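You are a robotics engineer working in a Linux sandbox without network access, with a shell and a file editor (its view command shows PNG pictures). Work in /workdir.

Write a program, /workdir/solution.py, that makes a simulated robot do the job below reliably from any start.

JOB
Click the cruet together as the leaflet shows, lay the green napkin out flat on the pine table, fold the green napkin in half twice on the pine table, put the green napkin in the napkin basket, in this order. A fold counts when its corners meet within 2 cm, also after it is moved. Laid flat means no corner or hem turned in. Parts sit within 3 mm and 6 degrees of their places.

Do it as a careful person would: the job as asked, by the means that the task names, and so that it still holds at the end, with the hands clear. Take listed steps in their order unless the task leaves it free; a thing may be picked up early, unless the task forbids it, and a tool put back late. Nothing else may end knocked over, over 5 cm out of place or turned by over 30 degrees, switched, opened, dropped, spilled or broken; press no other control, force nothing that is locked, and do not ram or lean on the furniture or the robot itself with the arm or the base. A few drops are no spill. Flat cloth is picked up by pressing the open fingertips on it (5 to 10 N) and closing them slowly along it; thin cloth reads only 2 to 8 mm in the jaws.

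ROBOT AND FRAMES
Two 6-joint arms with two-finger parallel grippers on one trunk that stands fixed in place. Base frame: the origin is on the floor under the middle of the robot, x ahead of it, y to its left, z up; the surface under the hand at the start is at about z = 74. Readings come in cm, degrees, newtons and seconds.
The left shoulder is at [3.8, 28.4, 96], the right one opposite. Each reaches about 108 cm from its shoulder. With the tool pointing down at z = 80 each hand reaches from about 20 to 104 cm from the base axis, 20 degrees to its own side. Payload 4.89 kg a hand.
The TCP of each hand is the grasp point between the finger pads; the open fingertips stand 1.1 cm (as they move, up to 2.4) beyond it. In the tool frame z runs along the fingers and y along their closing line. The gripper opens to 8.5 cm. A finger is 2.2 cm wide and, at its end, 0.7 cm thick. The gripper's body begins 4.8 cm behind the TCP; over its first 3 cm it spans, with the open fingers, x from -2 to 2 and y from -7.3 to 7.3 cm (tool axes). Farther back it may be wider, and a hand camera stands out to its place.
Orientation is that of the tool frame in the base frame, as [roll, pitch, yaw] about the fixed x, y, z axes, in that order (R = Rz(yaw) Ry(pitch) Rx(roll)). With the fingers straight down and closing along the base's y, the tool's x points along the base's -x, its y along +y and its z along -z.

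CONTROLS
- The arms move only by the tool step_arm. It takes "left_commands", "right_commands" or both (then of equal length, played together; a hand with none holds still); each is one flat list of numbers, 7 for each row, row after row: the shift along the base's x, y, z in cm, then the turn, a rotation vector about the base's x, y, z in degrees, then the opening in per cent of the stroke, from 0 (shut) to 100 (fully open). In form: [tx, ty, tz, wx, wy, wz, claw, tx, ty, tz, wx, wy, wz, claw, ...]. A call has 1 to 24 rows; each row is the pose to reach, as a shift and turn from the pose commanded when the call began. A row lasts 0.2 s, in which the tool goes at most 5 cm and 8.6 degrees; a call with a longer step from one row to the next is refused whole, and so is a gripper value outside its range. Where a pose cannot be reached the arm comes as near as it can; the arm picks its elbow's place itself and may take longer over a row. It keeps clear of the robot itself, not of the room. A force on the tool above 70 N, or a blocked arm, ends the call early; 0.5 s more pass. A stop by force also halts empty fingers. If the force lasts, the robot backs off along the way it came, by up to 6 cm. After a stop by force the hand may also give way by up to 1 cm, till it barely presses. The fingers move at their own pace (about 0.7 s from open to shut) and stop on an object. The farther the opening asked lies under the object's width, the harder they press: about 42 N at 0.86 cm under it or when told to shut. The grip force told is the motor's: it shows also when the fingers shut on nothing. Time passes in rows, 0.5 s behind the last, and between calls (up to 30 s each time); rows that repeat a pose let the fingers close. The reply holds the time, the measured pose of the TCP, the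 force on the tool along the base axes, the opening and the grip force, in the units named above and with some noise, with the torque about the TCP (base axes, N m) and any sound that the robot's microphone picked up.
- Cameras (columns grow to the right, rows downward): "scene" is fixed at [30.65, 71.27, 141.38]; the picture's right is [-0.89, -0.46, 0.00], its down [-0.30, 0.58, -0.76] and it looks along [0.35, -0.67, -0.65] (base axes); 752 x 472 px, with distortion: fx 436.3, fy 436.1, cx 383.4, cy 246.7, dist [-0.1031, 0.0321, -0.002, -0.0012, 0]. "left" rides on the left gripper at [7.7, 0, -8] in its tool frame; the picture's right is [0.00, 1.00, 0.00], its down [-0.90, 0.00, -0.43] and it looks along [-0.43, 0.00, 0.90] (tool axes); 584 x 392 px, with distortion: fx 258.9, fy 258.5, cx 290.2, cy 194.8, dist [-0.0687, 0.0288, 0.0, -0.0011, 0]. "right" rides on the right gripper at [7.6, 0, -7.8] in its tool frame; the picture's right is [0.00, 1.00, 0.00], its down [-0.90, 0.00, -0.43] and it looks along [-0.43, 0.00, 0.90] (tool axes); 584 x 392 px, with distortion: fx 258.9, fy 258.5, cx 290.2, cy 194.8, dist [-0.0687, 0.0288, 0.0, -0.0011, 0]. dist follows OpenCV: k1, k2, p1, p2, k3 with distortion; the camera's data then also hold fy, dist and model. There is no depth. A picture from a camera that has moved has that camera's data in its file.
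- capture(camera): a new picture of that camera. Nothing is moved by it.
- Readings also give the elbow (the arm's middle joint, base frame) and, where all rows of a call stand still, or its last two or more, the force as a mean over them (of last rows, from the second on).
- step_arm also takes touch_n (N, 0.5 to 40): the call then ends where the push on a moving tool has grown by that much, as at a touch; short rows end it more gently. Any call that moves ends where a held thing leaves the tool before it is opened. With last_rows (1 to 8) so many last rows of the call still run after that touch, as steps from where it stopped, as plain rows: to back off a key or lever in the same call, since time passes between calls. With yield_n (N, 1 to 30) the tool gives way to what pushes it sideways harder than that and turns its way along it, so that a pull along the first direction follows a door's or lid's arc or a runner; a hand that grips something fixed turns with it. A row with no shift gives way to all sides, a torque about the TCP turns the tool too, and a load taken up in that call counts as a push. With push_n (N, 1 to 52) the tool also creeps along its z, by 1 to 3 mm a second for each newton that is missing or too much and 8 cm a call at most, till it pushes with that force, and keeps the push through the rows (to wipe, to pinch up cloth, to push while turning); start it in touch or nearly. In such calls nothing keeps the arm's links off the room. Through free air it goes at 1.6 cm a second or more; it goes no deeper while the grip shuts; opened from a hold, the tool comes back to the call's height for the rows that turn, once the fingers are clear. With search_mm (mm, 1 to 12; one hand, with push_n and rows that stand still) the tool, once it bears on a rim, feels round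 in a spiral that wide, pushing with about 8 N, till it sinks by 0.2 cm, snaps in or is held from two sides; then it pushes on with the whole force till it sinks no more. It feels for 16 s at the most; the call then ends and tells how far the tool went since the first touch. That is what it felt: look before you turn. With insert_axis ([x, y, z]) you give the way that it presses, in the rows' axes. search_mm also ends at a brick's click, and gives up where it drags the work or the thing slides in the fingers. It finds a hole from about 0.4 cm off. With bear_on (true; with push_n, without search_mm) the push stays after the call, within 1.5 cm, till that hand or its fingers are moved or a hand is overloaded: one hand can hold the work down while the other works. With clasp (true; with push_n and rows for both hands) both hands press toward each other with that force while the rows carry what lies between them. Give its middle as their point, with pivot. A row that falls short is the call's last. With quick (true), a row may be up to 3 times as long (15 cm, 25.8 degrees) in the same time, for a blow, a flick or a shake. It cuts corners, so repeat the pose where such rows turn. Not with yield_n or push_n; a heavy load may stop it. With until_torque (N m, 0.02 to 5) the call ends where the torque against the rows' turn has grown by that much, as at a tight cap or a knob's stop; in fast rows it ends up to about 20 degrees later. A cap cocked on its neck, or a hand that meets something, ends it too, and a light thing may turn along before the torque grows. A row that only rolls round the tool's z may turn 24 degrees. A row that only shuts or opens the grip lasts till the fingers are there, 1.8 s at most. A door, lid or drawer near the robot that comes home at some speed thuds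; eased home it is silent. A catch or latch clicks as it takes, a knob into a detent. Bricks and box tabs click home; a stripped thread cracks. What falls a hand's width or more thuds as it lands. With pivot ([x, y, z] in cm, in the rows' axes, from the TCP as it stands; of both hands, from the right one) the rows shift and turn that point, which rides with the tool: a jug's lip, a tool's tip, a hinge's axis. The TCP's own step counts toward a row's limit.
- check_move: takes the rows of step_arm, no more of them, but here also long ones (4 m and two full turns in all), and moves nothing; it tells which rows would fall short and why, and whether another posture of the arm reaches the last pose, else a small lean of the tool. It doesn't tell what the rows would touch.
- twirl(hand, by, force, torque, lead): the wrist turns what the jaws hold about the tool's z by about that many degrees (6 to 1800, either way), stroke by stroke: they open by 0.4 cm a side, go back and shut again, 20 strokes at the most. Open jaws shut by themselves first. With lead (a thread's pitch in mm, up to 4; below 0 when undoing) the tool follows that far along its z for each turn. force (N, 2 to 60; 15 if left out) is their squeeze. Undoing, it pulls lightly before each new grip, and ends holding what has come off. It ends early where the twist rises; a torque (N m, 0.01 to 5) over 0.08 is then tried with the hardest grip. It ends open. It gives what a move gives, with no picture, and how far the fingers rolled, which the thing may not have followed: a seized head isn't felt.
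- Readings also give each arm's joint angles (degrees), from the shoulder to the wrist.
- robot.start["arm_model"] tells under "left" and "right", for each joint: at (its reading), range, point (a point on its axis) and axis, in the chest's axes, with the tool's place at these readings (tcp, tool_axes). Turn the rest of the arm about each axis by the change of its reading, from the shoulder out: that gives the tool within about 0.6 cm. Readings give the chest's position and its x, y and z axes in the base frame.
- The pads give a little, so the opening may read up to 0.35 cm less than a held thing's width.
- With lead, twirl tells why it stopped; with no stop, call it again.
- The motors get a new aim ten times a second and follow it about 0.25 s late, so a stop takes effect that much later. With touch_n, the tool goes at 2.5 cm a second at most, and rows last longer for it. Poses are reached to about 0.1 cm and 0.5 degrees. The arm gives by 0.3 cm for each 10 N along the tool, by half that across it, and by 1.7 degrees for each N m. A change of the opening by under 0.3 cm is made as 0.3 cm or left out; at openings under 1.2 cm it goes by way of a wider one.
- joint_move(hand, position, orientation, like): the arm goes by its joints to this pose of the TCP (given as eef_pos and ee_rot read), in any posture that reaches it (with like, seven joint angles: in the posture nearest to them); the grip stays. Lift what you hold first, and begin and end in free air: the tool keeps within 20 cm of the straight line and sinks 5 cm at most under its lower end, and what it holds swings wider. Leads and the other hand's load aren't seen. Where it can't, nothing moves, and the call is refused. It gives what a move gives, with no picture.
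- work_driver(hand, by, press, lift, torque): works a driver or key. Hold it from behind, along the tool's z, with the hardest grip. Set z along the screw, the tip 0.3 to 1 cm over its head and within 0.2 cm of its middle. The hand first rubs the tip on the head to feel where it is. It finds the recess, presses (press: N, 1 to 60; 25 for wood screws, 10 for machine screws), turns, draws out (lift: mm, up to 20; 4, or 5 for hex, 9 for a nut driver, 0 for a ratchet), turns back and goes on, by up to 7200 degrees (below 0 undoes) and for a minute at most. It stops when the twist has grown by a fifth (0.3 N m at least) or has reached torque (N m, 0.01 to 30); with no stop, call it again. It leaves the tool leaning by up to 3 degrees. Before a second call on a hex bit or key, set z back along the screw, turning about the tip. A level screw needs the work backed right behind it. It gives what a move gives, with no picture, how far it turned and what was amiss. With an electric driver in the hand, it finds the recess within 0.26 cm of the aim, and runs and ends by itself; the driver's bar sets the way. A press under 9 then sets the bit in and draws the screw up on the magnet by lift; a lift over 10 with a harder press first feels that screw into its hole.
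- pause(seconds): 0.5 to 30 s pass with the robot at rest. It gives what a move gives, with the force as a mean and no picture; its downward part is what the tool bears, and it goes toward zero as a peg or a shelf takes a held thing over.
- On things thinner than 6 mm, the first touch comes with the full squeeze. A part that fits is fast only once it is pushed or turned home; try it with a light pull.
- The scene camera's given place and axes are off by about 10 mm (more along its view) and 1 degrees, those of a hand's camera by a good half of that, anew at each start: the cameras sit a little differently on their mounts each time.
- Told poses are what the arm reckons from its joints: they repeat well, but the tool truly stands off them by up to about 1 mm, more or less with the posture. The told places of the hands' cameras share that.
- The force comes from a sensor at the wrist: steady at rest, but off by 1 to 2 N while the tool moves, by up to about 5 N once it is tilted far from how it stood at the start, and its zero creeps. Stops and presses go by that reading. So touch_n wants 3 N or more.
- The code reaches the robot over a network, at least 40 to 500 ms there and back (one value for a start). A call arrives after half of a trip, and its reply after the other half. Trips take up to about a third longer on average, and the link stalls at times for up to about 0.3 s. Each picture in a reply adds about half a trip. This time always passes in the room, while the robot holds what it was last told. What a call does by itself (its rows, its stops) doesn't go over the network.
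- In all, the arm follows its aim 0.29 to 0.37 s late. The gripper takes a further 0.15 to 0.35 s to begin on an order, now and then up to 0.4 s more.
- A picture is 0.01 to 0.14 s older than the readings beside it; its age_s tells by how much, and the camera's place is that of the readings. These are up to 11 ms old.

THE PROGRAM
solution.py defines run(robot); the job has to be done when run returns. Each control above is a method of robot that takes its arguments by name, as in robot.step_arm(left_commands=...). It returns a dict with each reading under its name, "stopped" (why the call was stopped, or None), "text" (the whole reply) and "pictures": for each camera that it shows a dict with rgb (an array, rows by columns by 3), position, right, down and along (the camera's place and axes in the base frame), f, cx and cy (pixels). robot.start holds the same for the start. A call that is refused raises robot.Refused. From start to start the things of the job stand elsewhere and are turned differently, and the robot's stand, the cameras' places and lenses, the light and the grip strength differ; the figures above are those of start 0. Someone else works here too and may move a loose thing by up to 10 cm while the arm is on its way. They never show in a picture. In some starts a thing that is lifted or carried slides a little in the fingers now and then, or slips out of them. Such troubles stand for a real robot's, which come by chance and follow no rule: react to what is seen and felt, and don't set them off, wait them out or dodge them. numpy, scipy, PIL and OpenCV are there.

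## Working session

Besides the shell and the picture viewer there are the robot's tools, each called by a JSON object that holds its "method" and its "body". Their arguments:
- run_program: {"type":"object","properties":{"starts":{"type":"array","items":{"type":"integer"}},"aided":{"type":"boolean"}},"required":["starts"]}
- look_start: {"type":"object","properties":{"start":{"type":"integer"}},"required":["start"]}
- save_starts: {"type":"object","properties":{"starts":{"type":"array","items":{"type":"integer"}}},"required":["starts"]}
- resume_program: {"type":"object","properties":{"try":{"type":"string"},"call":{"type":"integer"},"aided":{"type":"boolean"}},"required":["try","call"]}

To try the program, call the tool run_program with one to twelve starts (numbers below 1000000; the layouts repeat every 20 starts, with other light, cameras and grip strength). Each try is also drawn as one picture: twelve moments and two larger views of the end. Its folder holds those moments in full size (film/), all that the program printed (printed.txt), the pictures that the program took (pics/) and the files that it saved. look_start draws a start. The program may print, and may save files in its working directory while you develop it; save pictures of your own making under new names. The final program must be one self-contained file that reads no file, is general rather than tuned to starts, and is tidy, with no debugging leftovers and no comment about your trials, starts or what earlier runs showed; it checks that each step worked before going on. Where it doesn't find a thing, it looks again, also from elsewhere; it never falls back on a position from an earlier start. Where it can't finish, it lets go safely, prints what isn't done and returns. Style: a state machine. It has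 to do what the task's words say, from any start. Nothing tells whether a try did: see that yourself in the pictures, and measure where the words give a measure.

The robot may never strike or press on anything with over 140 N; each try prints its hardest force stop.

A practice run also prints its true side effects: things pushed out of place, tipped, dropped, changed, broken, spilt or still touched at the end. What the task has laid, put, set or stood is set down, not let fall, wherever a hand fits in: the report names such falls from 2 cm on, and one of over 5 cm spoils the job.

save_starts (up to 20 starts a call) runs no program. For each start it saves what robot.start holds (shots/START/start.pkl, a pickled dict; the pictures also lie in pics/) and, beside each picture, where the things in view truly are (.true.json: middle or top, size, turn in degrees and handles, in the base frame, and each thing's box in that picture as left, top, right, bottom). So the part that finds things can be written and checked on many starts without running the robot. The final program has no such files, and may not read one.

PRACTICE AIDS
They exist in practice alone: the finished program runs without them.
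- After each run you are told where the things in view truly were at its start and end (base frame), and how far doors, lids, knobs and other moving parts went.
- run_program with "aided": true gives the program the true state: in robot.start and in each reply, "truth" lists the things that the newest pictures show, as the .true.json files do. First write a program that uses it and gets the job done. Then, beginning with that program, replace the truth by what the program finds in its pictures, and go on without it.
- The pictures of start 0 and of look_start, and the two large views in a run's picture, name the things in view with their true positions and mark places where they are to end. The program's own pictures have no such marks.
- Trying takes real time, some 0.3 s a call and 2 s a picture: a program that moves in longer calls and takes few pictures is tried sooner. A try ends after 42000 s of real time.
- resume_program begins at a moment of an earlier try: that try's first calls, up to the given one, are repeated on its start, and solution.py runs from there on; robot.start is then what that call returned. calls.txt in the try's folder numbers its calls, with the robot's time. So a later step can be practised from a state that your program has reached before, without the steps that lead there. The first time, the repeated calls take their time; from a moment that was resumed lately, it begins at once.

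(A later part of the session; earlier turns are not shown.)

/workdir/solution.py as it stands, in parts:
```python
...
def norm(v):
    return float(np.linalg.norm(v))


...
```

{"method": "run_program", "body": {"starts": [152,153,154,155,156,157,158,159,162,165,166,170]}}

```text
start 152: the program ran to its end; ended at 652 s after 351 calls; force stops 0; side effects: none; picture: runs/049_start152/film.png
truly, at the start (base frame, cm): cruet stand middle [58.6, -21.5, 75.5], turned 72.0 degrees; cruet salt pot middle [57.4, -42.2, 76.9], turned -84.0 degrees; cruet pepper pot middle [56.6, -35.4, 76.9], turned -84.0 degrees; pick holder middle [64.8, -41.3, 77.1], turned -84.0 degrees; cruet handle middle [64.1, -34.6, 80.4], turned -84.0 degrees; white cruet top middle [49.2, -36.2, 75.1], turned -84.0 degrees; black cruet top middle [49.9, -43.0, 75.1], turned -84.0 degrees; green napkin middle [57.0, 3.2, 75.6], its own corners [[67.2, 6.2, 75.0], [63.3, -4.8, 74.1], [61.8, -4.6, 77.2], [42.0, 8.9, 74.1]], 38% lying open; pine table top [82.5, -25.5, 74.0], turned -90.0 degrees; linen basket top [54.7, 26.6, 74.5], turned -93.0 degrees; napkin basket middle [54.7, 26.6, 76.0], turned -93.0 degrees; cruet tray middle [57.0, -38.8, 75.7], turned -84.0 degrees
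truly, at the end (base frame, cm): cruet stand middle [58.3, -57.4, 75.5], turned 57.0 degrees; cruet salt pot middle [58.1, -61.0, 77.7], turned -63.0 degrees; cruet pepper pot middle [61.4, -55.8, 77.7], turned -63.0 degrees; pick holder middle [55.3, -55.5, 77.9], turned 171.0 degrees; cruet handle middle [58.3, -57.4, 81.2], turned -83.0 degrees; white cruet top middle [58.1, -61.0, 80.0], turned -28.0 degrees; black cruet top middle [61.4, -55.8, 80.0], turned -33.0 degrees; green napkin middle [55.1, 27.5, 74.8], its own corners [[60.6, 19.6, 74.8], [60.3, 20.0, 75.1], [60.5, 19.4, 74.6], [60.4, 19.1, 74.6]], 27% lying open; pine table top [82.5, -25.5, 74.0], turned -90.0 degrees; linen basket top [54.7, 26.6, 74.5], turned -93.0 degrees; cruet tray middle [57.0, -38.8, 75.7], turned -84.0 degrees; napkin basket middle [54.7, 26.6, 76.0], turned -93.0 degrees
All done.

start 153: the program ran to its end; ended at 759 s after 359 calls; force stops 0; side effects: none; picture: runs/049_start153/film.png
truly, at the start (base frame, cm): cruet stand middle [60.8, -18.3, 75.5], turned 90.0 degrees; cruet salt pot middle [55.4, -42.0, 76.9], turned -94.0 degrees; cruet pepper pot middle [55.9, -35.2, 76.9], turned -94.0 degrees; pick holder middle [62.9, -42.6, 77.1], turned -94.0 degrees; cruet handle middle [63.4, -35.8, 80.4], turned -94.0 degrees; white cruet top middle [48.4, -34.7, 75.1], turned -94.0 degrees; black cruet top middle [47.9, -41.5, 75.1], turned -94.0 degrees; green napkin middle [57.0, 3.2, 75.6], its own corners [[67.2, 6.2, 75.0], [63.3, -4.8, 74.1], [61.8, -4.6, 77.2], [42.0, 8.9, 74.1]], 38% lying open; pine table top [82.5, -25.5, 74.0], turned -90.0 degrees; linen basket top [56.1, 23.9, 74.5], turned -90.0 degrees; cruet tray middle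 [55.6, -38.6, 75.7], turned -94.0 degrees; napkin basket middle [56.1, 23.9, 76.0], turned -90.0 degrees
truly, at the end (base frame, cm): cruet stand middle [57.2, -56.8, 75.5], turned 90.0 degrees; cruet salt pot middle [58.9, -59.9, 77.7], turned -133.0 degrees; cruet pepper pot middle [58.9, -53.7, 77.7], turned -143.0 degrees; pick holder middle [53.6, -56.9, 77.9], turned -174.0 degrees; cruet handle middle [57.2, -56.8, 81.2], turned -95.0 degrees; white cruet top middle [58.9, -59.9, 80.0], turned -153.0 degrees; black cruet top middle [58.9, -53.7, 80.0], turned -173.0 degrees; green napkin middle [56.2, 23.8, 74.7], its own corners [[63.5, 17.1, 74.6], [63.4, 17.2, 74.7], [63.3, 17.4, 74.8], [62.7, 17.2, 74.8]], 27% lying open; pine table top [82.5, -25.5, 74.0], turned -90.0 degrees; linen basket top [56.1, 23.9, 74.5], turned -90.0 degrees; cruet tray middle [55.6, -38.6, 75.7], turned -94.0 degrees; napkin basket middle [56.1, 23.9, 76.0], turned -90.0 degrees
All done.

start 154: the program ran to its end; ended at 199 s after 129 calls; force stops 0; side effects: none; picture: runs/049_start154/film.png
truly, at the start (base frame, cm): cruet stand middle [53.1, -11.8, 75.5], turned -20.0 degrees; cruet salt pot middle [50.9, -38.3, 76.9], turned -93.0 degrees; cruet pepper pot middle [51.3, -31.5, 76.9], turned -93.0 degrees; pick holder middle [58.4, -38.7, 77.1], turned -93.0 degrees; cruet handle middle [58.8, -31.9, 80.4], turned -93.0 degrees; white cruet top middle [43.8, -31.1, 75.1], turned -93.0 degrees; black cruet top middle [43.5, -37.9, 75.1], turned -93.0 degrees; green napkin middle [52.0, 8.2, 75.6], its own corners [[62.2, 11.2, 75.0], [58.3, 0.2, 74.1], [56.8, 0.4, 77.2], [37.0, 13.9, 74.1]], 38% lying open; pine table top [77.5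, -20.5, 74.0], turned -90.0 degrees; linen basket top [50.9, 30.5, 74.5], turned -90.0 degrees; cruet tray middle [51.1, -34.9, 75.7], turned -93.0 degrees; napkin basket middle [50.9, 30.5, 76.0], turned -90.0 degrees
truly, at the end (base frame, cm): cruet stand middle [53.1, -52.9, 75.5], turned -19.0 degrees; cruet salt pot middle [53.8, -34.9, 76.9], turned -91.0 degrees; cruet pepper pot middle [51.2, -31.3, 76.9], turned -93.0 degrees; pick holder middle [58.4, -38.7, 77.1], turned -93.0 degrees; cruet handle middle [58.8, -31.9, 80.4], turned -93.0 degrees; white cruet top middle [43.8, -31.1, 75.1], turned -93.0 degrees; black cruet top middle [43.5, -37.9, 75.1], turned -93.0 degrees; green napkin middle [52.0, 8.2, 75.6], its own corners [[62.2, 11.2, 75.0], [58.3, 0.2, 74.1], [56.8, 0.4, 77.2], [37.0, 13.9, 74.1]], 38% lying open; pine table top [77.5, -20.5, 74.0], turned -90.0 degrees; cruet tray middle [51.1, -34.9, 75.7], turned -93.0 degrees; napkin basket middle [50.9, 30.5, 76.0], turned -90.0 degrees
Stopped: seating the salt pot failed 6 times
Not done: click the cruet together; lay the napkin flat; fold it once; fold it again; put it in the basket

start 155: the program ran to its end; ended at 1299 s after 627 calls; force stops 0; side effects: none; picture: runs/049_start155/film.png
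truly, at the start (base frame, cm): cruet stand middle [56.0, -17.4, 75.5], turned -65.0 degrees; cruet salt pot middle [54.5, -44.2, 76.9], turned -85.0 degrees; cruet pepper pot middle [54.0, -37.4, 76.9], turned -85.0 degrees; pick holder middle [62.0, -43.6, 77.1], turned -85.0 degrees; cruet handle middle [61.4, -36.8, 80.4], turned -85.0 degrees; white cruet top middle [46.5, -38.0, 75.1], turned -85.0 degrees; black cruet top middle [47.0, -44.8, 75.1], turned -85.0 degrees; green napkin middle [52.0, 3.2, 75.6], its own corners [[62.2, 6.2, 75.0], [58.3, -4.8, 74.1], [56.8, -4.6, 77.2], [37.0, 8.9, 74.1]], 38% lying open; pine table top [77.5, -25.5, 74.0], turned -90.0 degrees; linen basket top [50.2, 27.1, 74.5], turned -88.0 degrees; cruet tray middle [54.2, -40.8, 75.7], turned -85.0 degrees; napkin basket middle [50.2, 27.1, 76.0], turned -88.0 degrees
truly, at the end (base frame, cm): cruet stand middle [56.1, -59.0, 75.5], turned -64.0 degrees; cruet salt pot middle [53.2, -57.0, 77.7], turned -51.0 degrees; cruet pepper pot middle [55.9, -62.6, 77.7], turned -105.0 degrees; pick holder middle [59.3, -57.5, 77.9], turned -155.0 degrees; cruet handle middle [56.1, -59.0, 81.2], turned -79.0 degrees; white cruet top middle [53.2, -57.0, 80.0], turned -25.0 degrees; black cruet top middle [55.9, -62.6, 80.0], turned -45.0 degrees; green napkin middle [49.5, 27.2, 74.8], its own corners [[56.4, 20.1, 74.7], [56.2, 20.3, 74.8], [55.9, 20.2, 75.0], [56.4, 19.8, 74.6]], 27% lying open; pine table top [77.5, -25.5, 74.0], turned -90.0 degrees; linen basket top [50.2, 27.1, 74.5], turned -88.0 degrees; cruet tray middle [54.2, -40.8, 75.7], turned -85.0 degrees; napkin basket middle [50.2, 27.1, 76.0], turned -88.0 degrees
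All done.

start 156: the program ran to its end; ended at 643 s after 353 calls; force stops 0; side effects: none; picture: runs/049_start156/film.png
truly, at the start (base frame, cm): cruet stand middle [72.5, -22.0, 75.5], turned 60.0 degrees; cruet salt pot middle [67.0, -48.2, 76.9], turned -81.0 degrees; cruet pepper pot middle [66.0, -41.5, 76.9], turned -81.0 degrees; pick holder middle [74.4, -47.1, 77.1], turned -81.0 degrees; cruet handle middle [73.4, -40.4, 80.4], turned -81.0 degrees; white cruet top middle [58.6, -42.6, 75.1], turned -81.0 degrees; black cruet top middle [59.6, -49.3, 75.1], turned -81.0 degrees; green napkin middle [67.0, -1.8, 75.6], its own corners [[77.2, 1.2, 75.0], [73.3, -9.8, 74.1], [71.8, -9.6, 77.2], [52.0, 3.9, 74.1]], 38% lying open; pine table top [92.5, -30.5, 74.0], turned -90.0 degrees; linen basket top [65.5, 18.7, 74.5], turned -87.0 degrees; cruet tray middle [66.5, -44.9, 75.7], turned -81.0 degrees; napkin basket middle [65.5, 18.7, 76.0], turned -87.0 degrees
truly, at the end (base frame, cm): cruet stand middle [68.3, -64.0, 75.5], turned 60.0 degrees; cruet salt pot middle [68.3, -67.7, 77.7], turned -52.0 degrees; cruet pepper pot middle [71.4, -62.3, 77.7], turned -59.0 degrees; pick holder middle [65.1, -62.2, 77.9], turned 169.0 degrees; cruet handle middle [68.3, -64.0, 81.2], turned -81.0 degrees; white cruet top middle [68.3, -67.7, 80.0], turned -6.0 degrees; black cruet top middle [71.4, -62.3, 80.0], turned 0.0 degrees; green napkin middle [65.9, 19.1, 74.7], its own corners [[73.2, 12.1, 74.6], [73.3, 12.4, 74.6], [73.3, 12.9, 74.7], [72.4, 12.3, 74.8]], 27% lying open; pine table top [92.5, -30.5, 74.0], turned -90.0 degrees; linen basket top [65.5, 18.7, 74.5], turned -87.0 degrees; cruet tray middle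 [66.5, -44.9, 75.7], turned -81.0 degrees
All done.

start 157: the program ran to its end; ended at 670 s after 322 calls; force stops 0; side effects: none; picture: runs/049_start157/film.png
truly, at the start (base frame, cm): cruet stand middle [52.8, -18.6, 75.5], turned -87.0 degrees; cruet salt pot middle [56.9, -37.6, 76.9], turned -94.0 degrees; cruet pepper pot middle [57.4, -30.8, 76.9], turned -94.0 degrees; pick holder middle [64.4, -38.1, 77.1], turned -94.0 degrees; cruet handle middle [64.9, -31.4, 80.4], turned -94.0 degrees; white cruet top middle [49.9, -30.3, 75.1], turned -94.0 degrees; black cruet top middle [49.4, -37.0, 75.1], turned -94.0 degrees; green napkin middle [57.0, 8.2, 75.6], its own corners [[67.2, 11.2, 75.0], [63.3, 0.2, 74.1], [61.8, 0.4, 77.2], [42.0, 13.9, 74.1]], 38% lying open; pine table top [82.5, -20.5, 74.0], turned -90.0 degrees; linen basket top [56.7, 32.5, 74.5], turned -90.0 degrees; cruet tray middle [57.2, -34.2, 75.7], turned -94.0 degrees; napkin basket middle [56.7, 32.5, 76.0], turned -90.0 degrees
truly, at the end (base frame, cm): cruet stand middle [58.9, -52.4, 75.5], turned -86.0 degrees; cruet salt pot middle [56.9, -49.4, 77.7], turned -133.0 degrees; cruet pepper pot middle [57.4, -55.7, 77.7], turned -144.0 degrees; pick holder middle [62.4, -52.2, 77.9], turned -174.0 degrees; cruet handle middle [58.9, -52.4, 81.2], turned -94.0 degrees; white cruet top middle [56.9, -49.4, 80.0], turned -153.0 degrees; black cruet top middle [57.4, -55.7, 80.0], turned -173.0 degrees; green napkin middle [56.5, 32.5, 74.8], its own corners [[63.3, 25.6, 74.8], [63.8, 26.0, 74.6], [63.8, 26.2, 74.7], [63.2, 25.6, 74.7]], 27% lying open; pine table top [82.5, -20.5, 74.0], turned -90.0 degrees; linen basket top [56.7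, 32.5, 74.5], turned -90.0 degrees; cruet tray middle [57.2, -34.2, 75.7], turned -94.0 degrees; napkin basket middle [56.7, 32.5, 76.0], turned -90.0 degrees
All done.

start 158: the program ran to its end; ended at 702 s after 342 calls; force stops 0; side effects: none; picture: runs/049_start158/film.png
truly, at the start (base frame, cm): cruet stand middle [60.8, -11.3, 75.5], turned 7.0 degrees; cruet salt pot middle [57.0, -32.6, 76.9], turned -91.0 degrees; cruet pepper pot middle [57.2, -25.8, 76.9], turned -91.0 degrees; pick holder middle [64.5, -32.8, 77.1], turned -91.0 degrees; cruet handle middle [64.7, -26.0, 80.4], turned -91.0 degrees; white cruet top middle [49.7, -25.6, 75.1], turned -91.0 degrees; black cruet top middle [49.5, -32.4, 75.1], turned -91.0 degrees; green napkin middle [57.3, 13.2, 75.7], its own corners [[67.3, 16.2, 74.8], [63.3, 5.2, 74.1], [62.0, 6.5, 77.1], [44.3, 13.8, 75.2]], 33% lying open; pine table top [82.5, -15.5, 74.0], turned -90.0 degrees; linen basket top [56.3, 31.3, 74.5], turned -90.0 degrees; napkin basket middle [56.3, 31.3, 76.0], turned -90.0 degrees; cruet tray middle [57.1, -29.2, 75.7], turned -91.0 degrees
truly, at the end (base frame, cm): cruet stand middle [59.0, -47.2, 75.5], turned 6.0 degrees; cruet salt pot middle [56.1, -49.4, 77.7], turned -132.0 degrees; cruet pepper pot middle [62.4, -48.7, 77.7], turned -92.0 degrees; pick holder middle [58.7, -43.6, 77.9], turned 98.0 degrees; cruet handle middle [59.0, -47.2, 81.2], turned -92.0 degrees; white cruet top middle [56.1, -49.4, 80.0], turned -2.0 degrees; black cruet top middle [62.4, -48.7, 80.0], turned -151.0 degrees; green napkin middle [56.1, 31.4, 74.7], its own corners [[62.9, 24.3, 74.7], [62.1, 23.9, 74.8], [62.3, 24.3, 74.6], [63.0,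 24.3, 74.7]], 27% lying open; pine table top [82.5, -15.5, 74.0], turned -90.0 degrees; linen basket top [56.3, 31.3, 74.5], turned -90.0 degrees; napkin basket middle [56.3, 31.3, 76.0], turned -90.0 degrees; cruet tray middle [57.1, -29.2, 75.7], turned -91.0 degrees
All done.

start 159: the program ran to its end; ended at 824 s after 382 calls; force stops 0; side effects: none; picture: runs/049_start159/film.png
truly, at the start (base frame, cm): cruet stand middle [70.8, -18.5, 75.5], turned 46.0 degrees; cruet salt pot middle [68.5, -42.9, 76.9], turned -90.0 degrees; cruet pepper pot middle [68.5, -36.1, 76.9], turned -90.0 degrees; pick holder middle [76.0, -42.9, 77.1], turned -90.0 degrees; cruet handle middle [76.0, -36.1, 80.4], turned -90.0 degrees; white cruet top middle [61.0, -36.1, 75.1], turned -90.0 degrees; black cruet top middle [61.0, -42.9, 75.1], turned -90.0 degrees; green napkin middle [67.0, 3.2, 75.6], its own corners [[77.2, 6.2, 75.0], [73.3, -4.8, 74.1], [71.8, -4.6, 77.2], [52.0, 8.9, 74.1]], 38% lying open; pine table top [92.5, -25.5, 74.0], turned -90.0 degrees; linen basket top [66.7, 27.5, 74.5], turned -90.0 degrees; cruet tray middle [68.5, -39.5, 75.7], turned -90.0 degrees; napkin basket middle [66.7, 27.5, 76.0], turned -90.0 degrees
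truly, at the end (base frame, cm): cruet stand middle [70.6, -57.0, 75.5], turned 46.0 degrees; cruet salt pot middle [69.7, -60.6, 77.7], turned -50.0 degrees; cruet pepper pot middle [74.1, -56.1, 77.7], turned -90.0 degrees; pick holder middle [68.0, -54.5, 77.9], turned 145.0 degrees; cruet handle middle [70.6, -57.0, 81.2], turned -90.0 degrees; white cruet top middle [69.7, -60.6, 80.0], turned 0.0 degrees; black cruet top middle [74.1, -56.1, 80.0], turned 1.0 degrees; green napkin middle [66.7, 27.4, 74.8], its own corners [[74.3, 20.9, 74.6], [74.2, 21.0, 74.7], [74.1, 21.2, 74.8], [73.3, 21.1, 74.9]], 26% lying open; pine table top [92.5, -25.5, 74.0], turned -90.0 degrees; linen basket top [66.7, 27.5, 74.5], turned -90.0 degrees; cruet tray middle [68.5, -39.5, 75.7], turned -90.0 degrees; napkin basket middle [66.7, 27.5, 76.0], turned -90.0 degrees
All done.

start 162: the program ran to its end; ended at 986 s after 490 calls; force stops 0; side effects: none; picture: runs/049_start162/film.png
truly, at the start (base frame, cm): cruet stand middle [61.8, -24.5, 75.5], turned -163.0 degrees; cruet salt pot middle [58.5, -47.9, 76.9], turned -90.0 degrees; cruet pepper pot middle [58.5, -41.1, 76.9], turned -90.0 degrees; pick holder middle [66.0, -47.9, 77.1], turned -90.0 degrees; cruet handle middle [66.0, -41.1, 80.4], turned -90.0 degrees; white cruet top middle [51.0, -41.1, 75.1], turned -90.0 degrees; black cruet top middle [51.0, -47.9, 75.1], turned -90.0 degrees; green napkin middle [57.0, -1.8, 75.6], its own corners [[67.2, 1.2, 75.0], [63.3, -9.8, 74.1], [61.8, -9.6, 77.2], [42.0, 3.9, 74.1]], 38% lying open; pine table top [82.5, -30.5, 74.0], turned -90.0 degrees; linen basket top [54.7, 20.9, 74.5], turned -92.0 degrees; napkin basket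 middle [54.7, 20.9, 76.0], turned -92.0 degrees; cruet tray middle [58.5, -44.5, 75.7], turned -90.0 degrees
truly, at the end (base frame, cm): cruet stand middle [60.2, -62.3, 75.5], turned -163.0 degrees; cruet salt pot middle [62.7, -59.7, 77.7], turned -50.0 degrees; cruet pepper pot middle [56.7, -61.5, 77.7], turned -90.0 degrees; pick holder middle [61.2, -65.7, 77.9], turned 110.0 degrees; cruet handle middle [60.2, -62.3, 81.2], turned -104.0 degrees; white cruet top middle [62.7, -59.7, 80.0], turned 0.0 degrees; black cruet top middle [56.7, -61.5, 80.0], turned -30.0 degrees; green napkin middle [54.3, 20.3, 74.8], its own corners [[61.9, 14.4, 74.6], [61.4, 13.6, 74.6], [61.1, 13.7, 74.9], [61.8, 13.8, 74.6]], 27% lying open; pine table top [82.5, -30.5, 74.0], turned -90.0 degrees; linen basket top [54.7, 20.9, 74.5], turned -92.0 degrees; cruet tray middle [58.6, -44.5, 75.7], turned -90.0 degrees; napkin basket middle [54.7, 20.9, 76.0], turned -92.0 degrees
All done.

start 165: the program ran to its end; ended at 681 s after 363 calls; force stops 0; side effects: none; picture: runs/049_start165/film.png
truly, at the start (base frame, cm): cruet stand middle [51.5, -12.9, 75.5], turned 92.0 degrees; cruet salt pot middle [51.7, -37.5, 76.9], turned -83.0 degrees; cruet pepper pot middle [50.8, -30.8, 76.9], turned -83.0 degrees; pick holder middle [59.1, -36.6, 77.1], turned -83.0 degrees; cruet handle middle [58.2, -29.8, 80.4], turned -83.0 degrees; white cruet top middle [43.4, -31.8, 75.1], turned -83.0 degrees; black cruet top middle [44.2, -38.5, 75.1], turned -83.0 degrees; green napkin middle [52.0, 8.2, 75.6], its own corners [[62.2, 11.2, 75.0], [58.3, 0.2, 74.1], [56.8, 0.4, 77.2], [37.0, 13.9, 74.1]], 38% lying open; pine table top [77.5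, -20.5, 74.0], turned -90.0 degrees; linen basket top [51.0, 31.4, 74.5], turned -88.0 degrees; napkin basket middle [51.0, 31.4, 76.0], turned -88.0 degrees; cruet tray middle [51.2, -34.2, 75.7], turned -83.0 degrees
truly, at the end (base frame, cm): cruet stand middle [53.2, -52.9, 75.5], turned 92.0 degrees; cruet salt pot middle [55.1, -55.9, 77.7], turned -42.0 degrees; cruet pepper pot middle [55.0, -49.7, 77.7], turned -133.0 degrees; pick holder middle [49.6, -53.0, 77.9], turned -172.0 degrees; cruet handle middle [53.2, -52.9, 81.2], turned -82.0 degrees; white cruet top middle [55.1, -55.9, 80.0], turned -82.0 degrees; black cruet top middle [55.0, -49.7, 80.0], turned -33.0 degrees; green napkin middle [51.1, 31.4, 74.7], its own corners [[58.1, 24.6, 74.6], [58.2, 24.5, 74.7], [58.0, 24.8, 74.8], [57.3, 24.6, 74.8]], 27% lying open; pine table top [77.5, -20.5, 74.0], turned -90.0 degrees; linen basket top [51.0, 31.4, 74.5], turned -88.0 degrees; cruet tray middle [51.2, -34.2, 75.7], turned -83.0 degrees; napkin basket middle [51.0, 31.4, 76.0], turned -88.0 degrees
All done.

start 166: the program ran to its end; ended at 892 s after 409 calls; force stops 0; side effects: none; picture: runs/049_start166/film.png
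truly, at the start (base frame, cm): cruet stand middle [62.5, -19.9, 75.5], turned -32.0 degrees; cruet salt pot middle [56.1, -42.8, 76.9], turned -94.0 degrees; cruet pepper pot middle [56.5, -36.0, 76.9], turned -94.0 degrees; pick holder middle [63.5, -43.3, 77.1], turned -94.0 degrees; cruet handle middle [64.0, -36.5, 80.4], turned -94.0 degrees; white cruet top middle [49.0, -35.5, 75.1], turned -94.0 degrees; black cruet top middle [48.6, -42.3, 75.1], turned -94.0 degrees; green napkin middle [57.0, 3.2, 75.6], its own corners [[67.2, 6.2, 75.0], [63.3, -4.8, 74.1], [61.8, -4.6, 77.2], [42.0, 8.9, 74.1]], 38% lying open; pine table top [82.5, -25.5, 74.0], turned -90.0 degrees; linen basket top [56.3, 27.3, 74.5], turned -90.0 degrees; cruet tray middle [56.3, -39.4, 75.7], turned -94.0 degrees; napkin basket middle [56.3, 27.3, 76.0], turned -90.0 degrees
truly, at the end (base frame, cm): cruet stand middle [58.1, -57.6, 75.5], turned -32.0 degrees; cruet salt pot middle [54.4, -57.5, 77.7], turned -133.0 degrees; cruet pepper pot middle [59.7, -60.8, 77.7], turned -93.0 degrees; pick holder middle [60.0, -54.6, 77.9], turned -134.0 degrees; cruet handle middle [58.1, -57.6, 81.2], turned -94.0 degrees; white cruet top middle [54.4, -57.5, 80.0], turned -153.0 degrees; black cruet top middle [59.7, -60.8, 80.0], turned -172.0 degrees; green napkin middle [57.4, 28.3, 74.8], its own corners [[61.9, 19.3, 74.6], [62.1, 19.6, 74.6], [62.7, 19.9, 74.6], [62.0, 20.7, 74.8]], 27% lying open; pine table top [82.5, -25.5, 74.0], turned -90.0 degrees; linen basket top [56.3, 27.3, 74.5], turned -91.0 degrees; cruet tray middle [56.3, -39.4, 75.7], turned -94.0 degrees; napkin basket middle [56.3, 27.3, 76.0], turned -91.0 degrees
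All done.

start 170: the program ran to its end; ended at 594 s after 348 calls; force stops 0; side effects: none; picture: runs/049_start170/film.png
truly, at the start (base frame, cm): cruet stand middle [44.6, -28.6, 75.5], turned 63.0 degrees; cruet salt pot middle [45.5, -53.6, 76.9], turned -88.0 degrees; cruet pepper pot middle [45.2, -46.8, 76.9], turned -88.0 degrees; pick holder middle [53.0, -53.3, 77.1], turned -88.0 degrees; cruet handle middle [52.7, -46.5, 80.4], turned -88.0 degrees; white cruet top middle [37.8, -47.1, 75.1], turned -88.0 degrees; black cruet top middle [38.0, -53.9, 75.1], turned -88.0 degrees; green napkin middle [47.0, -6.8, 75.6], its own corners [[57.2, -3.8, 75.0], [53.3, -14.8, 74.1], [51.8, -14.6, 77.2], [32.0, -1.1, 74.1]], 38% lying open; pine table top [72.5, -35.5, 74.0], turned -90.0 degrees; linen basket top [45.6, 13.7, 74.5], turned -92.0 degrees; cruet tray middle [45.4, -50.2, 75.7], turned -88.0 degrees; napkin basket middle [45.6, 13.7, 76.0], turned -92.0 degrees
truly, at the end (base frame, cm): cruet stand middle [47.1, -68.1, 75.5], turned 61.0 degrees; cruet salt pot middle [47.2, -71.7, 77.7], turned -48.0 degrees; cruet pepper pot middle [50.2, -66.3, 77.7], turned -68.0 degrees; pick holder middle [43.9, -66.4, 77.9], turned 162.0 degrees; cruet handle middle [47.1, -68.1, 81.2], turned -88.0 degrees; white cruet top middle [47.2, -71.7, 80.0], turned -28.0 degrees; black cruet top middle [50.2, -66.3, 80.0], turned -18.0 degrees; green napkin middle [44.9, 13.5, 74.8], its own corners [[52.1, 7.0, 74.7], [51.9, 7.1, 74.8], [51.6, 6.6, 74.8], [52.1, 6.8, 74.6]], 26% lying open; pine table top [72.5, -35.5, 74.0], turned -90.0 degrees; linen basket top [45.6, 13.7, 74.5], turned -92.0 degrees; cruet tray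 middle [45.4, -50.2, 75.7], turned -88.0 degrees
All done.
```

```bash
cd /workdir; cmp solution.py /tmp/solution_049.py && echo same; python3 - <<'EOF'
import numpy as np, itertools
C={152:[[60.6,19.6,74.8],[60.3,20.0,75.1],[60.5,19.4,74.6],[60.4,19.1,74.6]],153:[[63.5,17.1,74.6],[63.4,17.2,74.7],[63.3,17.4,74.8],[62.7,17.2,74.8]],155:[[56.4,20.1,74.7],[56.2,20.3,74.8],[55.9,20.2,75.0],[56.4,19.8,74.6]],156:[[73.2,12.1,74.6],[73.3,12.4,74.6],[73.3,12.9,74.7],[72.4,12.3,74.8]],157:[[63.3,25.6,74.8],[63.8,26.0,74.6],[63.8,26.2,74.7],[63.2,25.6,74.7]],158:[[62.9,24.3,74.7],[62.1,23.9,74.8],[62.3,24.3,74.6],[63.0,24.3,74.7]],159:[[74.3,20.9,74.6],[74.2,21.0,74.7],[74.1,21.2,74.8],[73.3,21.1,74.9]],162:[[61.9,14.4,74.6],[61.4,13.6,74.6],[61.1,13.7,74.9],[61.8,13.8,74.6]],165:[[58.1,24.6,74.6],[58.2,24.5,74.7],[58.0,24.8,74.8],[57.3,24.6,74.8]],166:[[61.9,19.3,74.6],[62.1,19.6,74.6],[62.7,19.9,74.6],[62.0,20.7,74.8]],170:[[52.1,7.0,74.7],[51.9,7.1,74.8],[51.6,6.6,74.8],[52.1,6.8,74.6]]}
for s,c in C.items(): print(s,round(max(np.linalg.norm(np.subtract(a,b)) for a,b in itertools.combinations(c,2)),2),end='; ')
EOF
echo; ls runs/049_start154/pics/*.png | xargs -n1 basename | tr '\n' ' '; cat src/40_cruet.py
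```

```text
same
152 1.03; 153 0.83; 155 0.75; 156 1.09; 157 0.85; 158 0.99; 159 1.06; 162 1.1; 165 0.91; 166 1.42; 170 0.65; 
000_left.png 000_right.png 000_scene.png 002_left.png 003_right.png 007_left.png 009_left.png 011_left.png 014_left.png 016_left.png 018_left.png 022_right.png 025_right.png 027_right.png 030_right.png 032_right.png 034_right.png 037_right.png 039_right.png 042_right.png 044_right.png 047_right.png 049_right.png 064_right.png 067_right.png 069_right.png 081_right.png 083_right.png 086_right.png 088_right.png 095_right.png 098_right.png 100_right.png 103_right.png 111_right.png 113_right.png 115_right.png 118_right.png 126_right.png 128_right.png 130_right.png 133_right.png 141_right.png 143_right.png 145_right.png 148_right.png 

# ---------------------------------------------------------------- putting the cruet together

class Cruet:
    """Finds the stand and the parts and seats them with the right hand."""

    HAND = 'right'

    def __init__(self, rig, edge, tray, stand):
        self.rig, self.edge, self.tray = rig, edge, tray
        self.sockets = {'centre': stand}
        self.seated = []
        self.places = {}
        self.held = None

    def filled(self):
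        return {part.socket: part for part in self.seated}

    def foot(self, place):
        return TABLE + 0.4 * bool(self.tray.gap(place) < 0)

    def posts(self, but=None):
        """All that stands in the hand's way."""
        loose = [(place, part.width / 2, self.foot(place) + part.height)
                 for part, place in self.places.items() if part is not but]
        seated = [(self.sockets[part.socket], part.width / 2, part.rest + part.height)
                  for part in self.seated if but is None or part.socket != but.socket or self.held is None]
        return loose + seated + self.tray.posts()

    def roomy_yaw(self, pos, opening, posts):
        return max(range(-90, 91, 10), key=lambda yaw: min(clearance(pos, yaw, opening, posts), 1.5) - abs(yaw) / 250)

    def see_stand(self):
        """Measure the stand from two sides; returns the pictures."""
        for distance in (24, 24, 40, 24, 46, 24):
            near = self.sockets['centre']
            views = [self.rig.view(self.HAND, at(near, RING), distance + 4 * (HANDLE in self.seated), yaw, pitch)
                     for yaw, pitch in ((0, 22), (-30, -8))]
            centre = find_disc(views, self.edge, near, distance - 8)
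            if centre is not None:
                self.sockets = find_sockets(views, centre, self.filled())
                if norm(centre - near) < 4 and distance < 30:
                    return views
        raise Trouble('the cruet stand is not to be found')

    def see_parts(self, wide=False):
        """Find the loose parts that stand upright on or around the tray."""
        near = self.tray.centre
        views = [self.rig.view(self.HAND, at(near, TABLE + 2), 42 if wide else 32, yaw, pitch)
                 for yaw, pitch in (((30, 25), (-30, 10), (0, -5)) if wide else ((0, 20), (45, -5), (-45, -5)))]
        self.tray = find_box(views, TRAY, self.edge, near, 14) or self.tray
        stand = find_disc(views, self.edge, self.sockets['centre'], 12)
        stand = self.sockets['centre'] if stand is None else stand

        def allowed(xy):
            return (np.linalg.norm(xy - stand, axis=-1) > STAND_RADIUS + 0.8) & in_reach(xy, self.edge)

        self.places = {}
        for part in PARTS:
            if part not in self.seated:
                place, score = find_part(views, part, TABLE + 0.3, near, 32 if wide else 22, allowed)
                log('part', part.name, place, score)  # DEV
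                if score > 0.5:
                    self.places[part] = place

    def stand_route(self, obstacles):
        """A way for the stand over bare table to the tray's right, where it leaves room for the napkin."""
        start, tray = self.sockets['centre'], self.tray
        right = tray.centre[1] - np.abs(rectangle(tray.length, tray.width, tray.yaw)[0][:, 1]).max()
        routes = []
        for depth, sway, spare in product(np.arange(18, 30, 2), (0, 3, 6, -3), (10.5, 13, 16)):
            goal = np.array([max(tray.centre[0] + 2, self.edge + 14), right - spare])
            back = tray.centre[0] + depth
            route = np.array([start, (back, start[1] + sway), (back, goal[1]), goal])
            track = np.vstack([np.linspace(a, b, 14) for a, b in zip(route, route[1:])])[2:]
            gap = min(tray.gap(track).min(), cKDTree(obstacles).query(track)[0].min()) - STAND_RADIUS
            routes.append((min(gap, 3.5) - 0.05 * (depth + abs(sway) + spare), route, track))
        return max(routes, key=lambda entry: entry[0])[1:]

    def stand_is_aside(self):
        return self.sockets['centre'][1] < self.tray.centre[1] - 10

    def carry_stand(self, obstacles):
        """Take the stand by the inner walls of two sockets and carry it just over the table."""
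        rig, hand, posts = self.rig, self.HAND, self.posts()
        self.see_stand()
        centre = self.sockets['centre']
        route, track = self.stand_route(np.vstack([obstacles, *self.places.values()]))
        height = PLATE + 0.2 + tip(4.5)
        grips = []
        for a, b in combinations(('red', 'white', 'black'), 2):
            offset = (self.sockets[a] + self.sockets[b]) / 2 - centre
            yaw = yaw_closing(self.sockets[a] - self.sockets[b])
            gap = min(clearance(at(point + offset, height), yaw, 5.4, posts) for point in track[::2])
            grips.append((min(gap, 2) - abs(yaw) / 100, offset, yaw))
        _, offset, yaw = max(grips, key=lambda grip: grip[0])
        rig.travel({hand: Pose(at(centre + offset, height + 7), down(yaw), WIDE)})
        now = find_disc([rig.look(hand)], self.edge, centre, 3)
        if now is None or norm(now - centre) > 0.45:
            return
        rig.go_exactly(hand, at(centre + offset, height + 2), opening=5.4)
        if not rig.go(hand, at(centre + offset, height), touch_n=4) or rig.pos(hand)[2] < height + 0.3:
            rig.go(hand, opening=0.0, hold=2)
            if 3.3 < rig.width(hand) < 4.7:
                rig.go(hand, at(centre + offset, height + 0.6), speed=3)
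                rig.move({hand: [Pose(at(point + offset, height + 0.6)) for point in route[1:]]}, speed=14)
                self.sockets['centre'] = rig.pos(hand)[:2] - offset
                if rig.width(hand) > 3:
                    rig.go(hand, at(rig.aim[hand].pos, height - 0.1), touch_n=5)
            if rig.width(hand) > 3:
                rig.go(hand, opening=5.4, hold=1)
        rig.shift(hand, 6 * UP)
        self.see_stand()

    def pick(self, part):
        """Take the part; False if it is not where it was seen or does not stay in the fingers."""
        rig, hand = self.rig, self.HAND
        place, opening = self.places[part], part.width + 1.4
        foot, posts = self.foot(place), self.posts(part)
        height = foot + part.hold + tip(part.width)
        yaw = self.roomy_yaw(at(place, height), opening, posts)
        hover = next(z for z in np.arange(foot + part.height + 6, TABLE + 30)
                     if clearance(at(place, z), yaw, WIDE, posts) > 1)
        rig.travel({hand: Pose(at(place, hover), down(yaw), WIDE)})
        view = rig.look(hand)
        place, score = find_part([view], part, foot, find_part([view], part, foot, place, 2.0)[0], 0.5)
        log('hover', part.name, place, score)  # DEV
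        if score < 0.3 or norm(place - self.places[part]) > 1.2:
            return False
        rig.go(hand, opening=opening)
        rig.go_exactly(hand, at(place, foot + part.height + 0.5 + tip(opening)))
        if rig.go(hand, at(place, height), touch_n=4):
            rig.shift(hand, 6 * UP)
            return False
        rig.go(hand, opening=0.0, hold=2)
        self.held = part
        if not self.holds():
            self.let_go(part)
            return False
        del self.places[part]
        return True

    def holds(self):
        return abs(self.rig.width(self.HAND) - self.held.width) < 0.45

    def let_go(self, part):
        self.rig.go(self.HAND, opening=part.width + 0.9, hold=1)
        self.rig.shift(self.HAND, (part.height - part.hold + 1) * UP, speed=10)
        self.held = None

    def bring(self, part):
        """Carry the part to just over its seat, looking once more whether the stand is still there.
        Returns whether the part is still in the fingers."""
        rig, hand = self.rig, self.HAND
        reach = part.hold + tip(part.width)
        for _ in range(6):
            seat, posts = self.sockets[part.socket], self.posts(part)
            yaw = self.roomy_yaw(at(seat, part.rest + reach), part.width + 0.9, posts)
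            start = rig.aim[hand]
            spot = seat - 4 * down(yaw)[:2, 0]
            way = list(zip(np.linspace(start.pos[:2], spot, 12), np.linspace(yaw_of(start.rot), yaw, 12))) + [(seat, yaw)]
            places, radius, top = (np.array(column) for column in zip(*posts))
            under = cKDTree([xy for xy, _ in way]).query(places)[0] < radius + part.width / 2 + 1.2
            low = max([*top[under], TUBE, part.rim]) + 0.9 + reach
            height = next(z for z in np.arange(max(low, start.pos[2]), TABLE + 40, 0.5)
                          if all(clearance(at(xy, z), turn, part.width, posts) > 0.9 for xy, turn in way))
            rig.go(hand, at(start.pos, height), speed=10)
            if self.holds():
                rig.go(hand, at(spot, height), down(yaw), speed=14, hold=1)
            if not self.holds():
                return False
            view = rig.look(hand)
            centre = find_disc([view], self.edge, self.sockets['centre'], 14)
            if centre is None or norm(centre - self.sockets['centre']) < 0.5:
                rig.go(hand, at(seat, height), speed=10)
                rig.go_exactly(hand, at(seat, part.rim + 0.5 + reach), speed=8)
                return self.holds()
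            self.follow_stand(centre, height)
        raise Trouble('the cruet stand does not stay in its place')

    def follow_stand(self, centre, height):
        """Measure a stand that has been moved, with the part still in the hand."""
        rig, hand, views = self.rig, self.HAND, []
        for yaw in (30, -30):
            rig.travel({hand: Pose(at(centre - 6 * down(yaw)[:2, 0], height + 4), down(yaw))}, above=height + 8)
            views.append(rig.look(hand))
        better = find_disc(views, self.edge, centre, 12)
        self.sockets = find_sockets(views, centre if better is None else better, self.filled())

    def seat(self, part):
        """Lower the part and push it home. Returns whether it is as deep as its seat, and whether it was heard to snap in."""
        rig, hand = self.rig, self.HAND
        reach = part.hold + tip(part.width)
        bottom = at(rig.aim[hand].pos, part.rest + reach - 1.0)
        heard = ''
        for options in (dict(pos=bottom, speed=1.5, touch_n=5),) * 3 + (dict(hold=5, push_n=14, search_mm=6),):
            rig.go(hand, **options)
            heard += rig.heard
            if rig.pos(hand)[2] - reach < part.rest + 0.5 or rig.force(hand)[2] > 12:
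                break
        if 'snap' not in heard:
            rig.go(hand, hold=5, push_n=17 if part.snaps else 10)
            heard += rig.heard
        deep = abs(rig.pos(hand)[2] - reach - part.rest) < 0.6
        rig.shift(hand, 0.25 * UP)
        return deep, 'snap' in heard

    def draw_back(self, part):
        """Raise a part that has missed its seat, and measure the stand again."""
        height = part.rim + part.hold + 9
        self.rig.go(self.HAND, at(self.rig.aim[self.HAND].pos, height), speed=8)
        self.follow_stand(self.sockets['centre'], height)

    def press(self, part, place):
        """Press on the part with the fingertips. Returns whether it snapped in or is down as far as it goes."""
        rig, hand = self.rig, self.HAND
        top = part.rest + part.height + tip(0)
        rig.travel({hand: Pose(at(place, top + 1.5), None, 0.0)}, hold=4)
        rig.go(hand, at(place, top - 0.5), speed=1.5, touch_n=5)
        snapped = 'snap' in rig.heard
        for force in (28, 40, 52):
            if not snapped and rig.pos(hand)[2] < top + 0.55:
                rig.go(hand, hold=7, push_n=force)
                snapped = 'snap' in rig.heard
        home = snapped or (rig.force(hand)[2] > 45 and abs(rig.pos(hand)[2] - top) < 0.4)
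        rig.shift(hand, 4 * UP, speed=10)
        return home

    def sits(self, part):
        """Whether the part is seen upright in its seat."""
        self.seated.append(part)
        views = self.see_stand()
        self.seated.pop()
        seat = self.sockets[part.socket]
        place, score = find_part(views, part, part.rest, seat, 0.8)
        log('sits', part.name, place - seat, score)  # DEV
        return score > 0.3 and norm(place - seat) < 0.35
```

```bash
cd /workdir; cat src/30_scene.py
```

```text
# ---------------------------------------------------------------- the table and what stands on it

BRIGHT = (1 / 3, 1 / 3, 1 / 3)
BLUE = (-1.0, 0.0, 1.0)
WOODY = (0.3, 1.5, -0.8)


def wood_tone(view):
    """The colour that the table's wood has in this camera."""
    red, green, blue = view.tone[view.clear > 0].T
    warm = (red > green) & (green > blue + 0.1) & (green > np.median(green))
    if warm.sum() < 2000:
        raise Trouble('the table is not in view')
    return np.array([np.median(channel[warm]) for channel in (red, green, blue)])


def find_mount(views):
    """The error of a camera's mount, from points that its pictures have in common."""
    sift = cv2.SIFT_create(nfeatures=1500, contrastThreshold=0.015)
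    found = []
    for view in views:
        view.remount(np.zeros(6))
        grey = cv2.cvtColor(view.rgb, cv2.COLOR_RGB2GRAY)
        grey = np.clip(grey * (230 / np.percentile(grey, 95)), 0, 255).astype(np.uint8)
        keys, looks = sift.detectAndCompute(grey, view.clear)
        if len(keys) > 10:
            found.append((view, view.local_rays([key.pt for key in keys]), looks))

    def miss(a, rays_a, b, rays_b):
        """By how many pixels two rays miss each other, and the height at which they pass."""
        rays_a, rays_b = rays_a @ a.axes.T, rays_b @ b.axes.T
        normal = np.cross(rays_a, rays_b)
        sine = np.linalg.norm(normal, axis=1)
        depth = (np.cross(b.origin - a.origin, rays_b) * normal).sum(1) / sine ** 2
        gap = normal @ (b.origin - a.origin) / sine
        return gap * a.matrix[0, 0] / np.maximum(depth, 10), a.origin[2] + depth * rays_a[:, 2]

    ties = []
    for (a, rays_a, looks_a), (b, rays_b, looks_b) in combinations(found, 2):
        pairs = [(m.queryIdx, m.trainIdx) for m, rival in cv2.BFMatcher().knnMatch(looks_a, looks_b, k=2)
                 if m.distance < 0.8 * rival.distance]
        i, j = np.array(pairs, int).reshape(-1, 2).T
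        gap, height = miss(a, rays_a[i], b, rays_b[j])
        sound = (np.abs(gap) < 25) & (height > TABLE - 6) & (height < TABLE + 16)
        ties.append((a, rays_a[i[sound]], b, rays_b[j[sound]]))

    def misses(mount):
        for view in views:
            view.remount(mount)
        return np.concatenate([miss(*tie)[0] for tie in ties] + [mount / 2])

    mount = np.zeros(6)
    for scale in (4.0, 1.5, 0.5):
        mount = least_squares(misses, mount, loss='cauchy', f_scale=scale).x
    agreeing = (np.abs(misses(mount)) < 1).sum()
    log('mount', mount, agreeing)  # DEV
    return mount if agreeing > 150 else None


def find_table_edge(views):
    """The x of the table's front edge."""
    sheet = Sheet((45.0, -10.0), 35.0, 0.125)
    edges = Edges(views, sheet, TABLE, WOODY, faint=1.0)
    strength = ndimage.gaussian_filter1d(-edges.field[..., 0].sum(1) / (edges.weight.sum(1) + 80), 1.5)
    row = int(np.argmax(strength))
    log('edge', sheet.place([row, 0])[0], strength[row])  # DEV
    return float(sheet.place([row, 0])[0]) if strength[row] > 0.17 else None


class Box(namedtuple('Box', 'length width top hue sure centre yaw', defaults=(None, None))):
    """A rectangular rim; hue tells whether its floor is bluer (1) or redder (-1) than the table,
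    and sure how well a picture has to match it."""

    def gap(self, xy):
        """How far points lie outside the rim; inside it, below 0."""
        axis = heading(self.yaw)
        out = np.abs((np.asarray(xy) - self.centre) @ np.array([axis, across(axis)]).T) - [self.length / 2, self.width / 2]
        return np.linalg.norm(np.maximum(out, 0), axis=-1) + np.minimum(out.max(-1), 0)

    def posts(self):
        return [(self.centre + point, 0.3, self.top) for point in rectangle(self.length, self.width, self.yaw)[0][::4]]


BASKET = Box(21.6, 21.6, TABLE + 4.0, -1, 0.67)
TRAY = Box(24.0, 14.0, TABLE + 1.2, 1, 0.6)


def in_reach(xy, edge, depth=42):
    """Whether places lie on the part of the table where the work is done."""
    return (xy[..., 0] > edge + 0.5) & (xy[..., 0] < edge + depth)


def find_box(views, box, edge, near, within):
    """Where the box stands on the table, or None."""
    def best(centre, half, step, yaws):
        sheet = Sheet(centre, half + norm([box.length, box.width]) / 2, step)
        rim = Edges(views, sheet, box.top, BLUE if box.hue > 0 else None, faint=0.12)
        tone, size = mean_tone(views, sheet.points(box.top)), int(0.8 * box.width / step)
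        blueness = colour(tone)[..., 1]
        floor = np.minimum(cv2.blur(box.hue * np.minimum(blueness, 2 - 3 * blueness), (size, size)), 0.15)
        floor -= 1.5 * cv2.blur(np.float32(is_green(tone, 0.5)), (size, size))
        allowed = (np.abs(sheet.xy - centre).max(-1) <= half) & in_reach(sheet.xy, edge)
        floor = np.where(allowed, 1.5 * floor, -9)
        return max((sheet.peak(floor + rim.match(rectangle(box.length, box.width, yaw))) + (yaw,) for yaw in yaws),
                   key=lambda found: found[1])

    turn = 45 if box.length == box.width else 90
    centre, _, yaw = best(np.asarray(near), within, 0.5, np.arange(-turn, turn, 4))
    centre, score, yaw = best(centre, 1.0, 0.15, yaw + np.arange(-3, 3.1, 1))
    log('box', box.width, centre, yaw, score)  # DEV
    return box._replace(centre=centre, yaw=float(yaw)) if score > box.sure else None


def mean_tone(views, points):
    tones, seen = zip(*(view.sample(points) for view in views))
    seen = np.array(seen, np.float32)[..., None]
    return (np.array(tones) * seen).sum(0) / np.maximum(seen.sum(0), 1e-3)


def colour(tone):
    """Lightness, blueness and redness."""
    return np.stack([tone.mean(-1), tone[..., 2] - tone[..., 0], tone[..., 0] - tone[..., 1]], -1)


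# ---------------------------------------------------------------- seeing the cruet

# face: radius and height of the circle that a part shows from above; hues: the range of its colour;
# hold: how high over its foot the fingertips take it; rest and rim: the heights of its seat.
Part = namedtuple('Part', 'name width height face hues hold socket rest rim snaps')
WHITE = ((-0.25, 0.2, -0.4), (1.2, 0.8, 0.03))
BLACK = ((-3.0, -0.05, -0.4), (-0.4, 0.9, 0.12))
PICKS = ((-2.0, -1.0, 0.05), (-0.35, -0.05, 0.8))
BROWN = ((-1.0, -0.6, 0.08), (-0.1, 0.0, 0.45))
PLATE, RING, TUBE = TABLE + 1.2, TABLE + 2.3, TABLE + 3.0
SALT = Part('salt pot', 3.0, 5.0, (1.32, 4.35), WHITE, 2.6, 'white', PLATE, RING, False)
PEPPER = Part('pepper pot', 3.0, 5.0, (1.32, 4.35), BLACK, 2.6, 'black', PLATE, RING, False)
WHITE_TOP = Part('white top', 3.5, 1.4, (1.73, 1.25), WHITE, 0.3, 'white', PLATE + 4.1, PLATE + 5, True)
BLACK_TOP = Part('black top', 3.5, 1.4, (1.73, 1.25), BLACK, 0.3, 'black', PLATE + 4.1, PLATE + 5, True)
HOLDER = Part('pick holder', 3.0, 5.5, (1.37, 4.35), PICKS, 2.4, 'red', PLATE, RING, False)
HANDLE = Part('handle', 2.2, 12.0, (1.08, 11.5), BROWN, 9.6, 'centre', PLATE, TUBE, True)
PARTS = (SALT, PEPPER, WHITE_TOP, BLACK_TOP, HOLDER, HANDLE)
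STAND_RADIUS, SOCKET_CIRCLE = 5.8, 3.6


def find_part(views, part, foot, near, within, allowed=None):
    """Where an upright part stands with its foot at that height, and how well it matches there."""
    radius, height = part.face
    step = 0.04 if within < 2 else 0.12
    sheet = Sheet(near, within + radius + 0.5, step)
    score = Edges(views, sheet, foot + height, faint=0.7 if within < 2 else 0.25).match(circle(radius))
    low, high = np.array(part.hues)
    misfits = []
    for view in views:
        tone, seen = view.sample(sheet.points(foot + height))
        hues = blur(colour(tone), 0.4 * radius / step)
        misfits.append(np.where(seen, (np.maximum(low - hues, 0) + np.maximum(hues - high, 0)).sum(-1), np.nan))
    misfits = np.sort(np.array(misfits), axis=0)
    counted = np.isfinite(misfits).sum(0)
    misfit = np.take_along_axis(misfits, (np.maximum(counted, 1)[None] - 1) // 2, 0)[0]
    score = score - 2 * np.nan_to_num(misfit, nan=1.0)
    inside = np.linalg.norm(sheet.xy - near, axis=-1) <= within
    return sheet.peak(np.where(inside & (allowed(sheet.xy) if allowed else True), score, -9))


def find_disc(views, edge, near, within):
    """The stand's blue disc, or None."""
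    sheet = Sheet(near, within + STAND_RADIUS + 1, 0.2)
    score = Edges(views, sheet, PLATE - 0.2, BLUE, faint=0.4).match(circle(STAND_RADIUS))
    centre, score = sheet.peak(score * in_reach(sheet.xy, edge))
    log('disc', centre, score)  # DEV
    return centre if score > 0.4 else None


def find_sockets(views, centre, filled):
    """The middle of the stand and its sockets by colour. filled: the part that each one shows on top."""
    sheet = Sheet(centre, STAND_RADIUS + 1.5, 0.04)
    disc = Edges(views, sheet, PLATE - 0.2, BLUE, faint=1.5).match(circle(STAND_RADIUS))
    tube = -Edges(views, sheet, TUBE - 0.1, BRIGHT, faint=1.5).match(circle(0.48))
    walls = Edges(views, sheet, RING - 0.1, BRIGHT, faint=1.5)
    faces = [Edges(views, sheet, part.rest + part.face[1], faint=0.7).match(circle(part.face[0]))
             for name, part in filled.items() if name != 'centre']
    ring = np.max([walls.match(circle(1.9)) - walls.match(circle(1.57))] * (len(faces) < 3) + faces, axis=0)
    centres = Sheet(centre, 0.5, 0.04).xy.reshape(-1, 1, 2)
    angles = np.arange(0, 120, 0.5)
    score = sheet.read(2 * disc + tube, centres) + sum(
        sheet.read(ring, centres + SOCKET_CIRCLE * heading(angles + turn).T) for turn in (0, 120, 240))
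    i, j = np.unravel_index(np.argmax(score), score.shape)
    centre = centres[i, 0]
    places = [centre + SOCKET_CIRCLE * heading(angles[j] + turn) for turn in (0, 120, 240)]

    def likeness(name, place):
        part = filled.get(name)
        radius, z = (0.8 * part.face[0], part.rest + part.face[1]) if part else (0.7, PLATE)
        samples = [view.sample(np.column_stack([circle(radius, place)[0], np.full(90, z)])) for view in views]
        hues = [colour(tone[seen]) for tone, seen in samples if seen.any()]
        if not hues:
            return 0.0
        light, _, red = np.percentile(np.vstack(hues), [[25], [50], [75]], axis=0)[:, 0].diagonal()
        return {'red': 3 * red, 'white': light - red, 'black': -light - red}[name]

    names = ('red', 'white', 'black')
    table = [[likeness(name, place) for place in places] for name in names]
    order = max(permutations(range(3)), key=lambda order: sum(row[k] for row, k in zip(table, order)))
    log('sockets', centre, angles[j], score[i, j], order, np.array(table))  # DEV
    return {'centre': centre, **{name: places[k] for name, k in zip(names, order)}}
```

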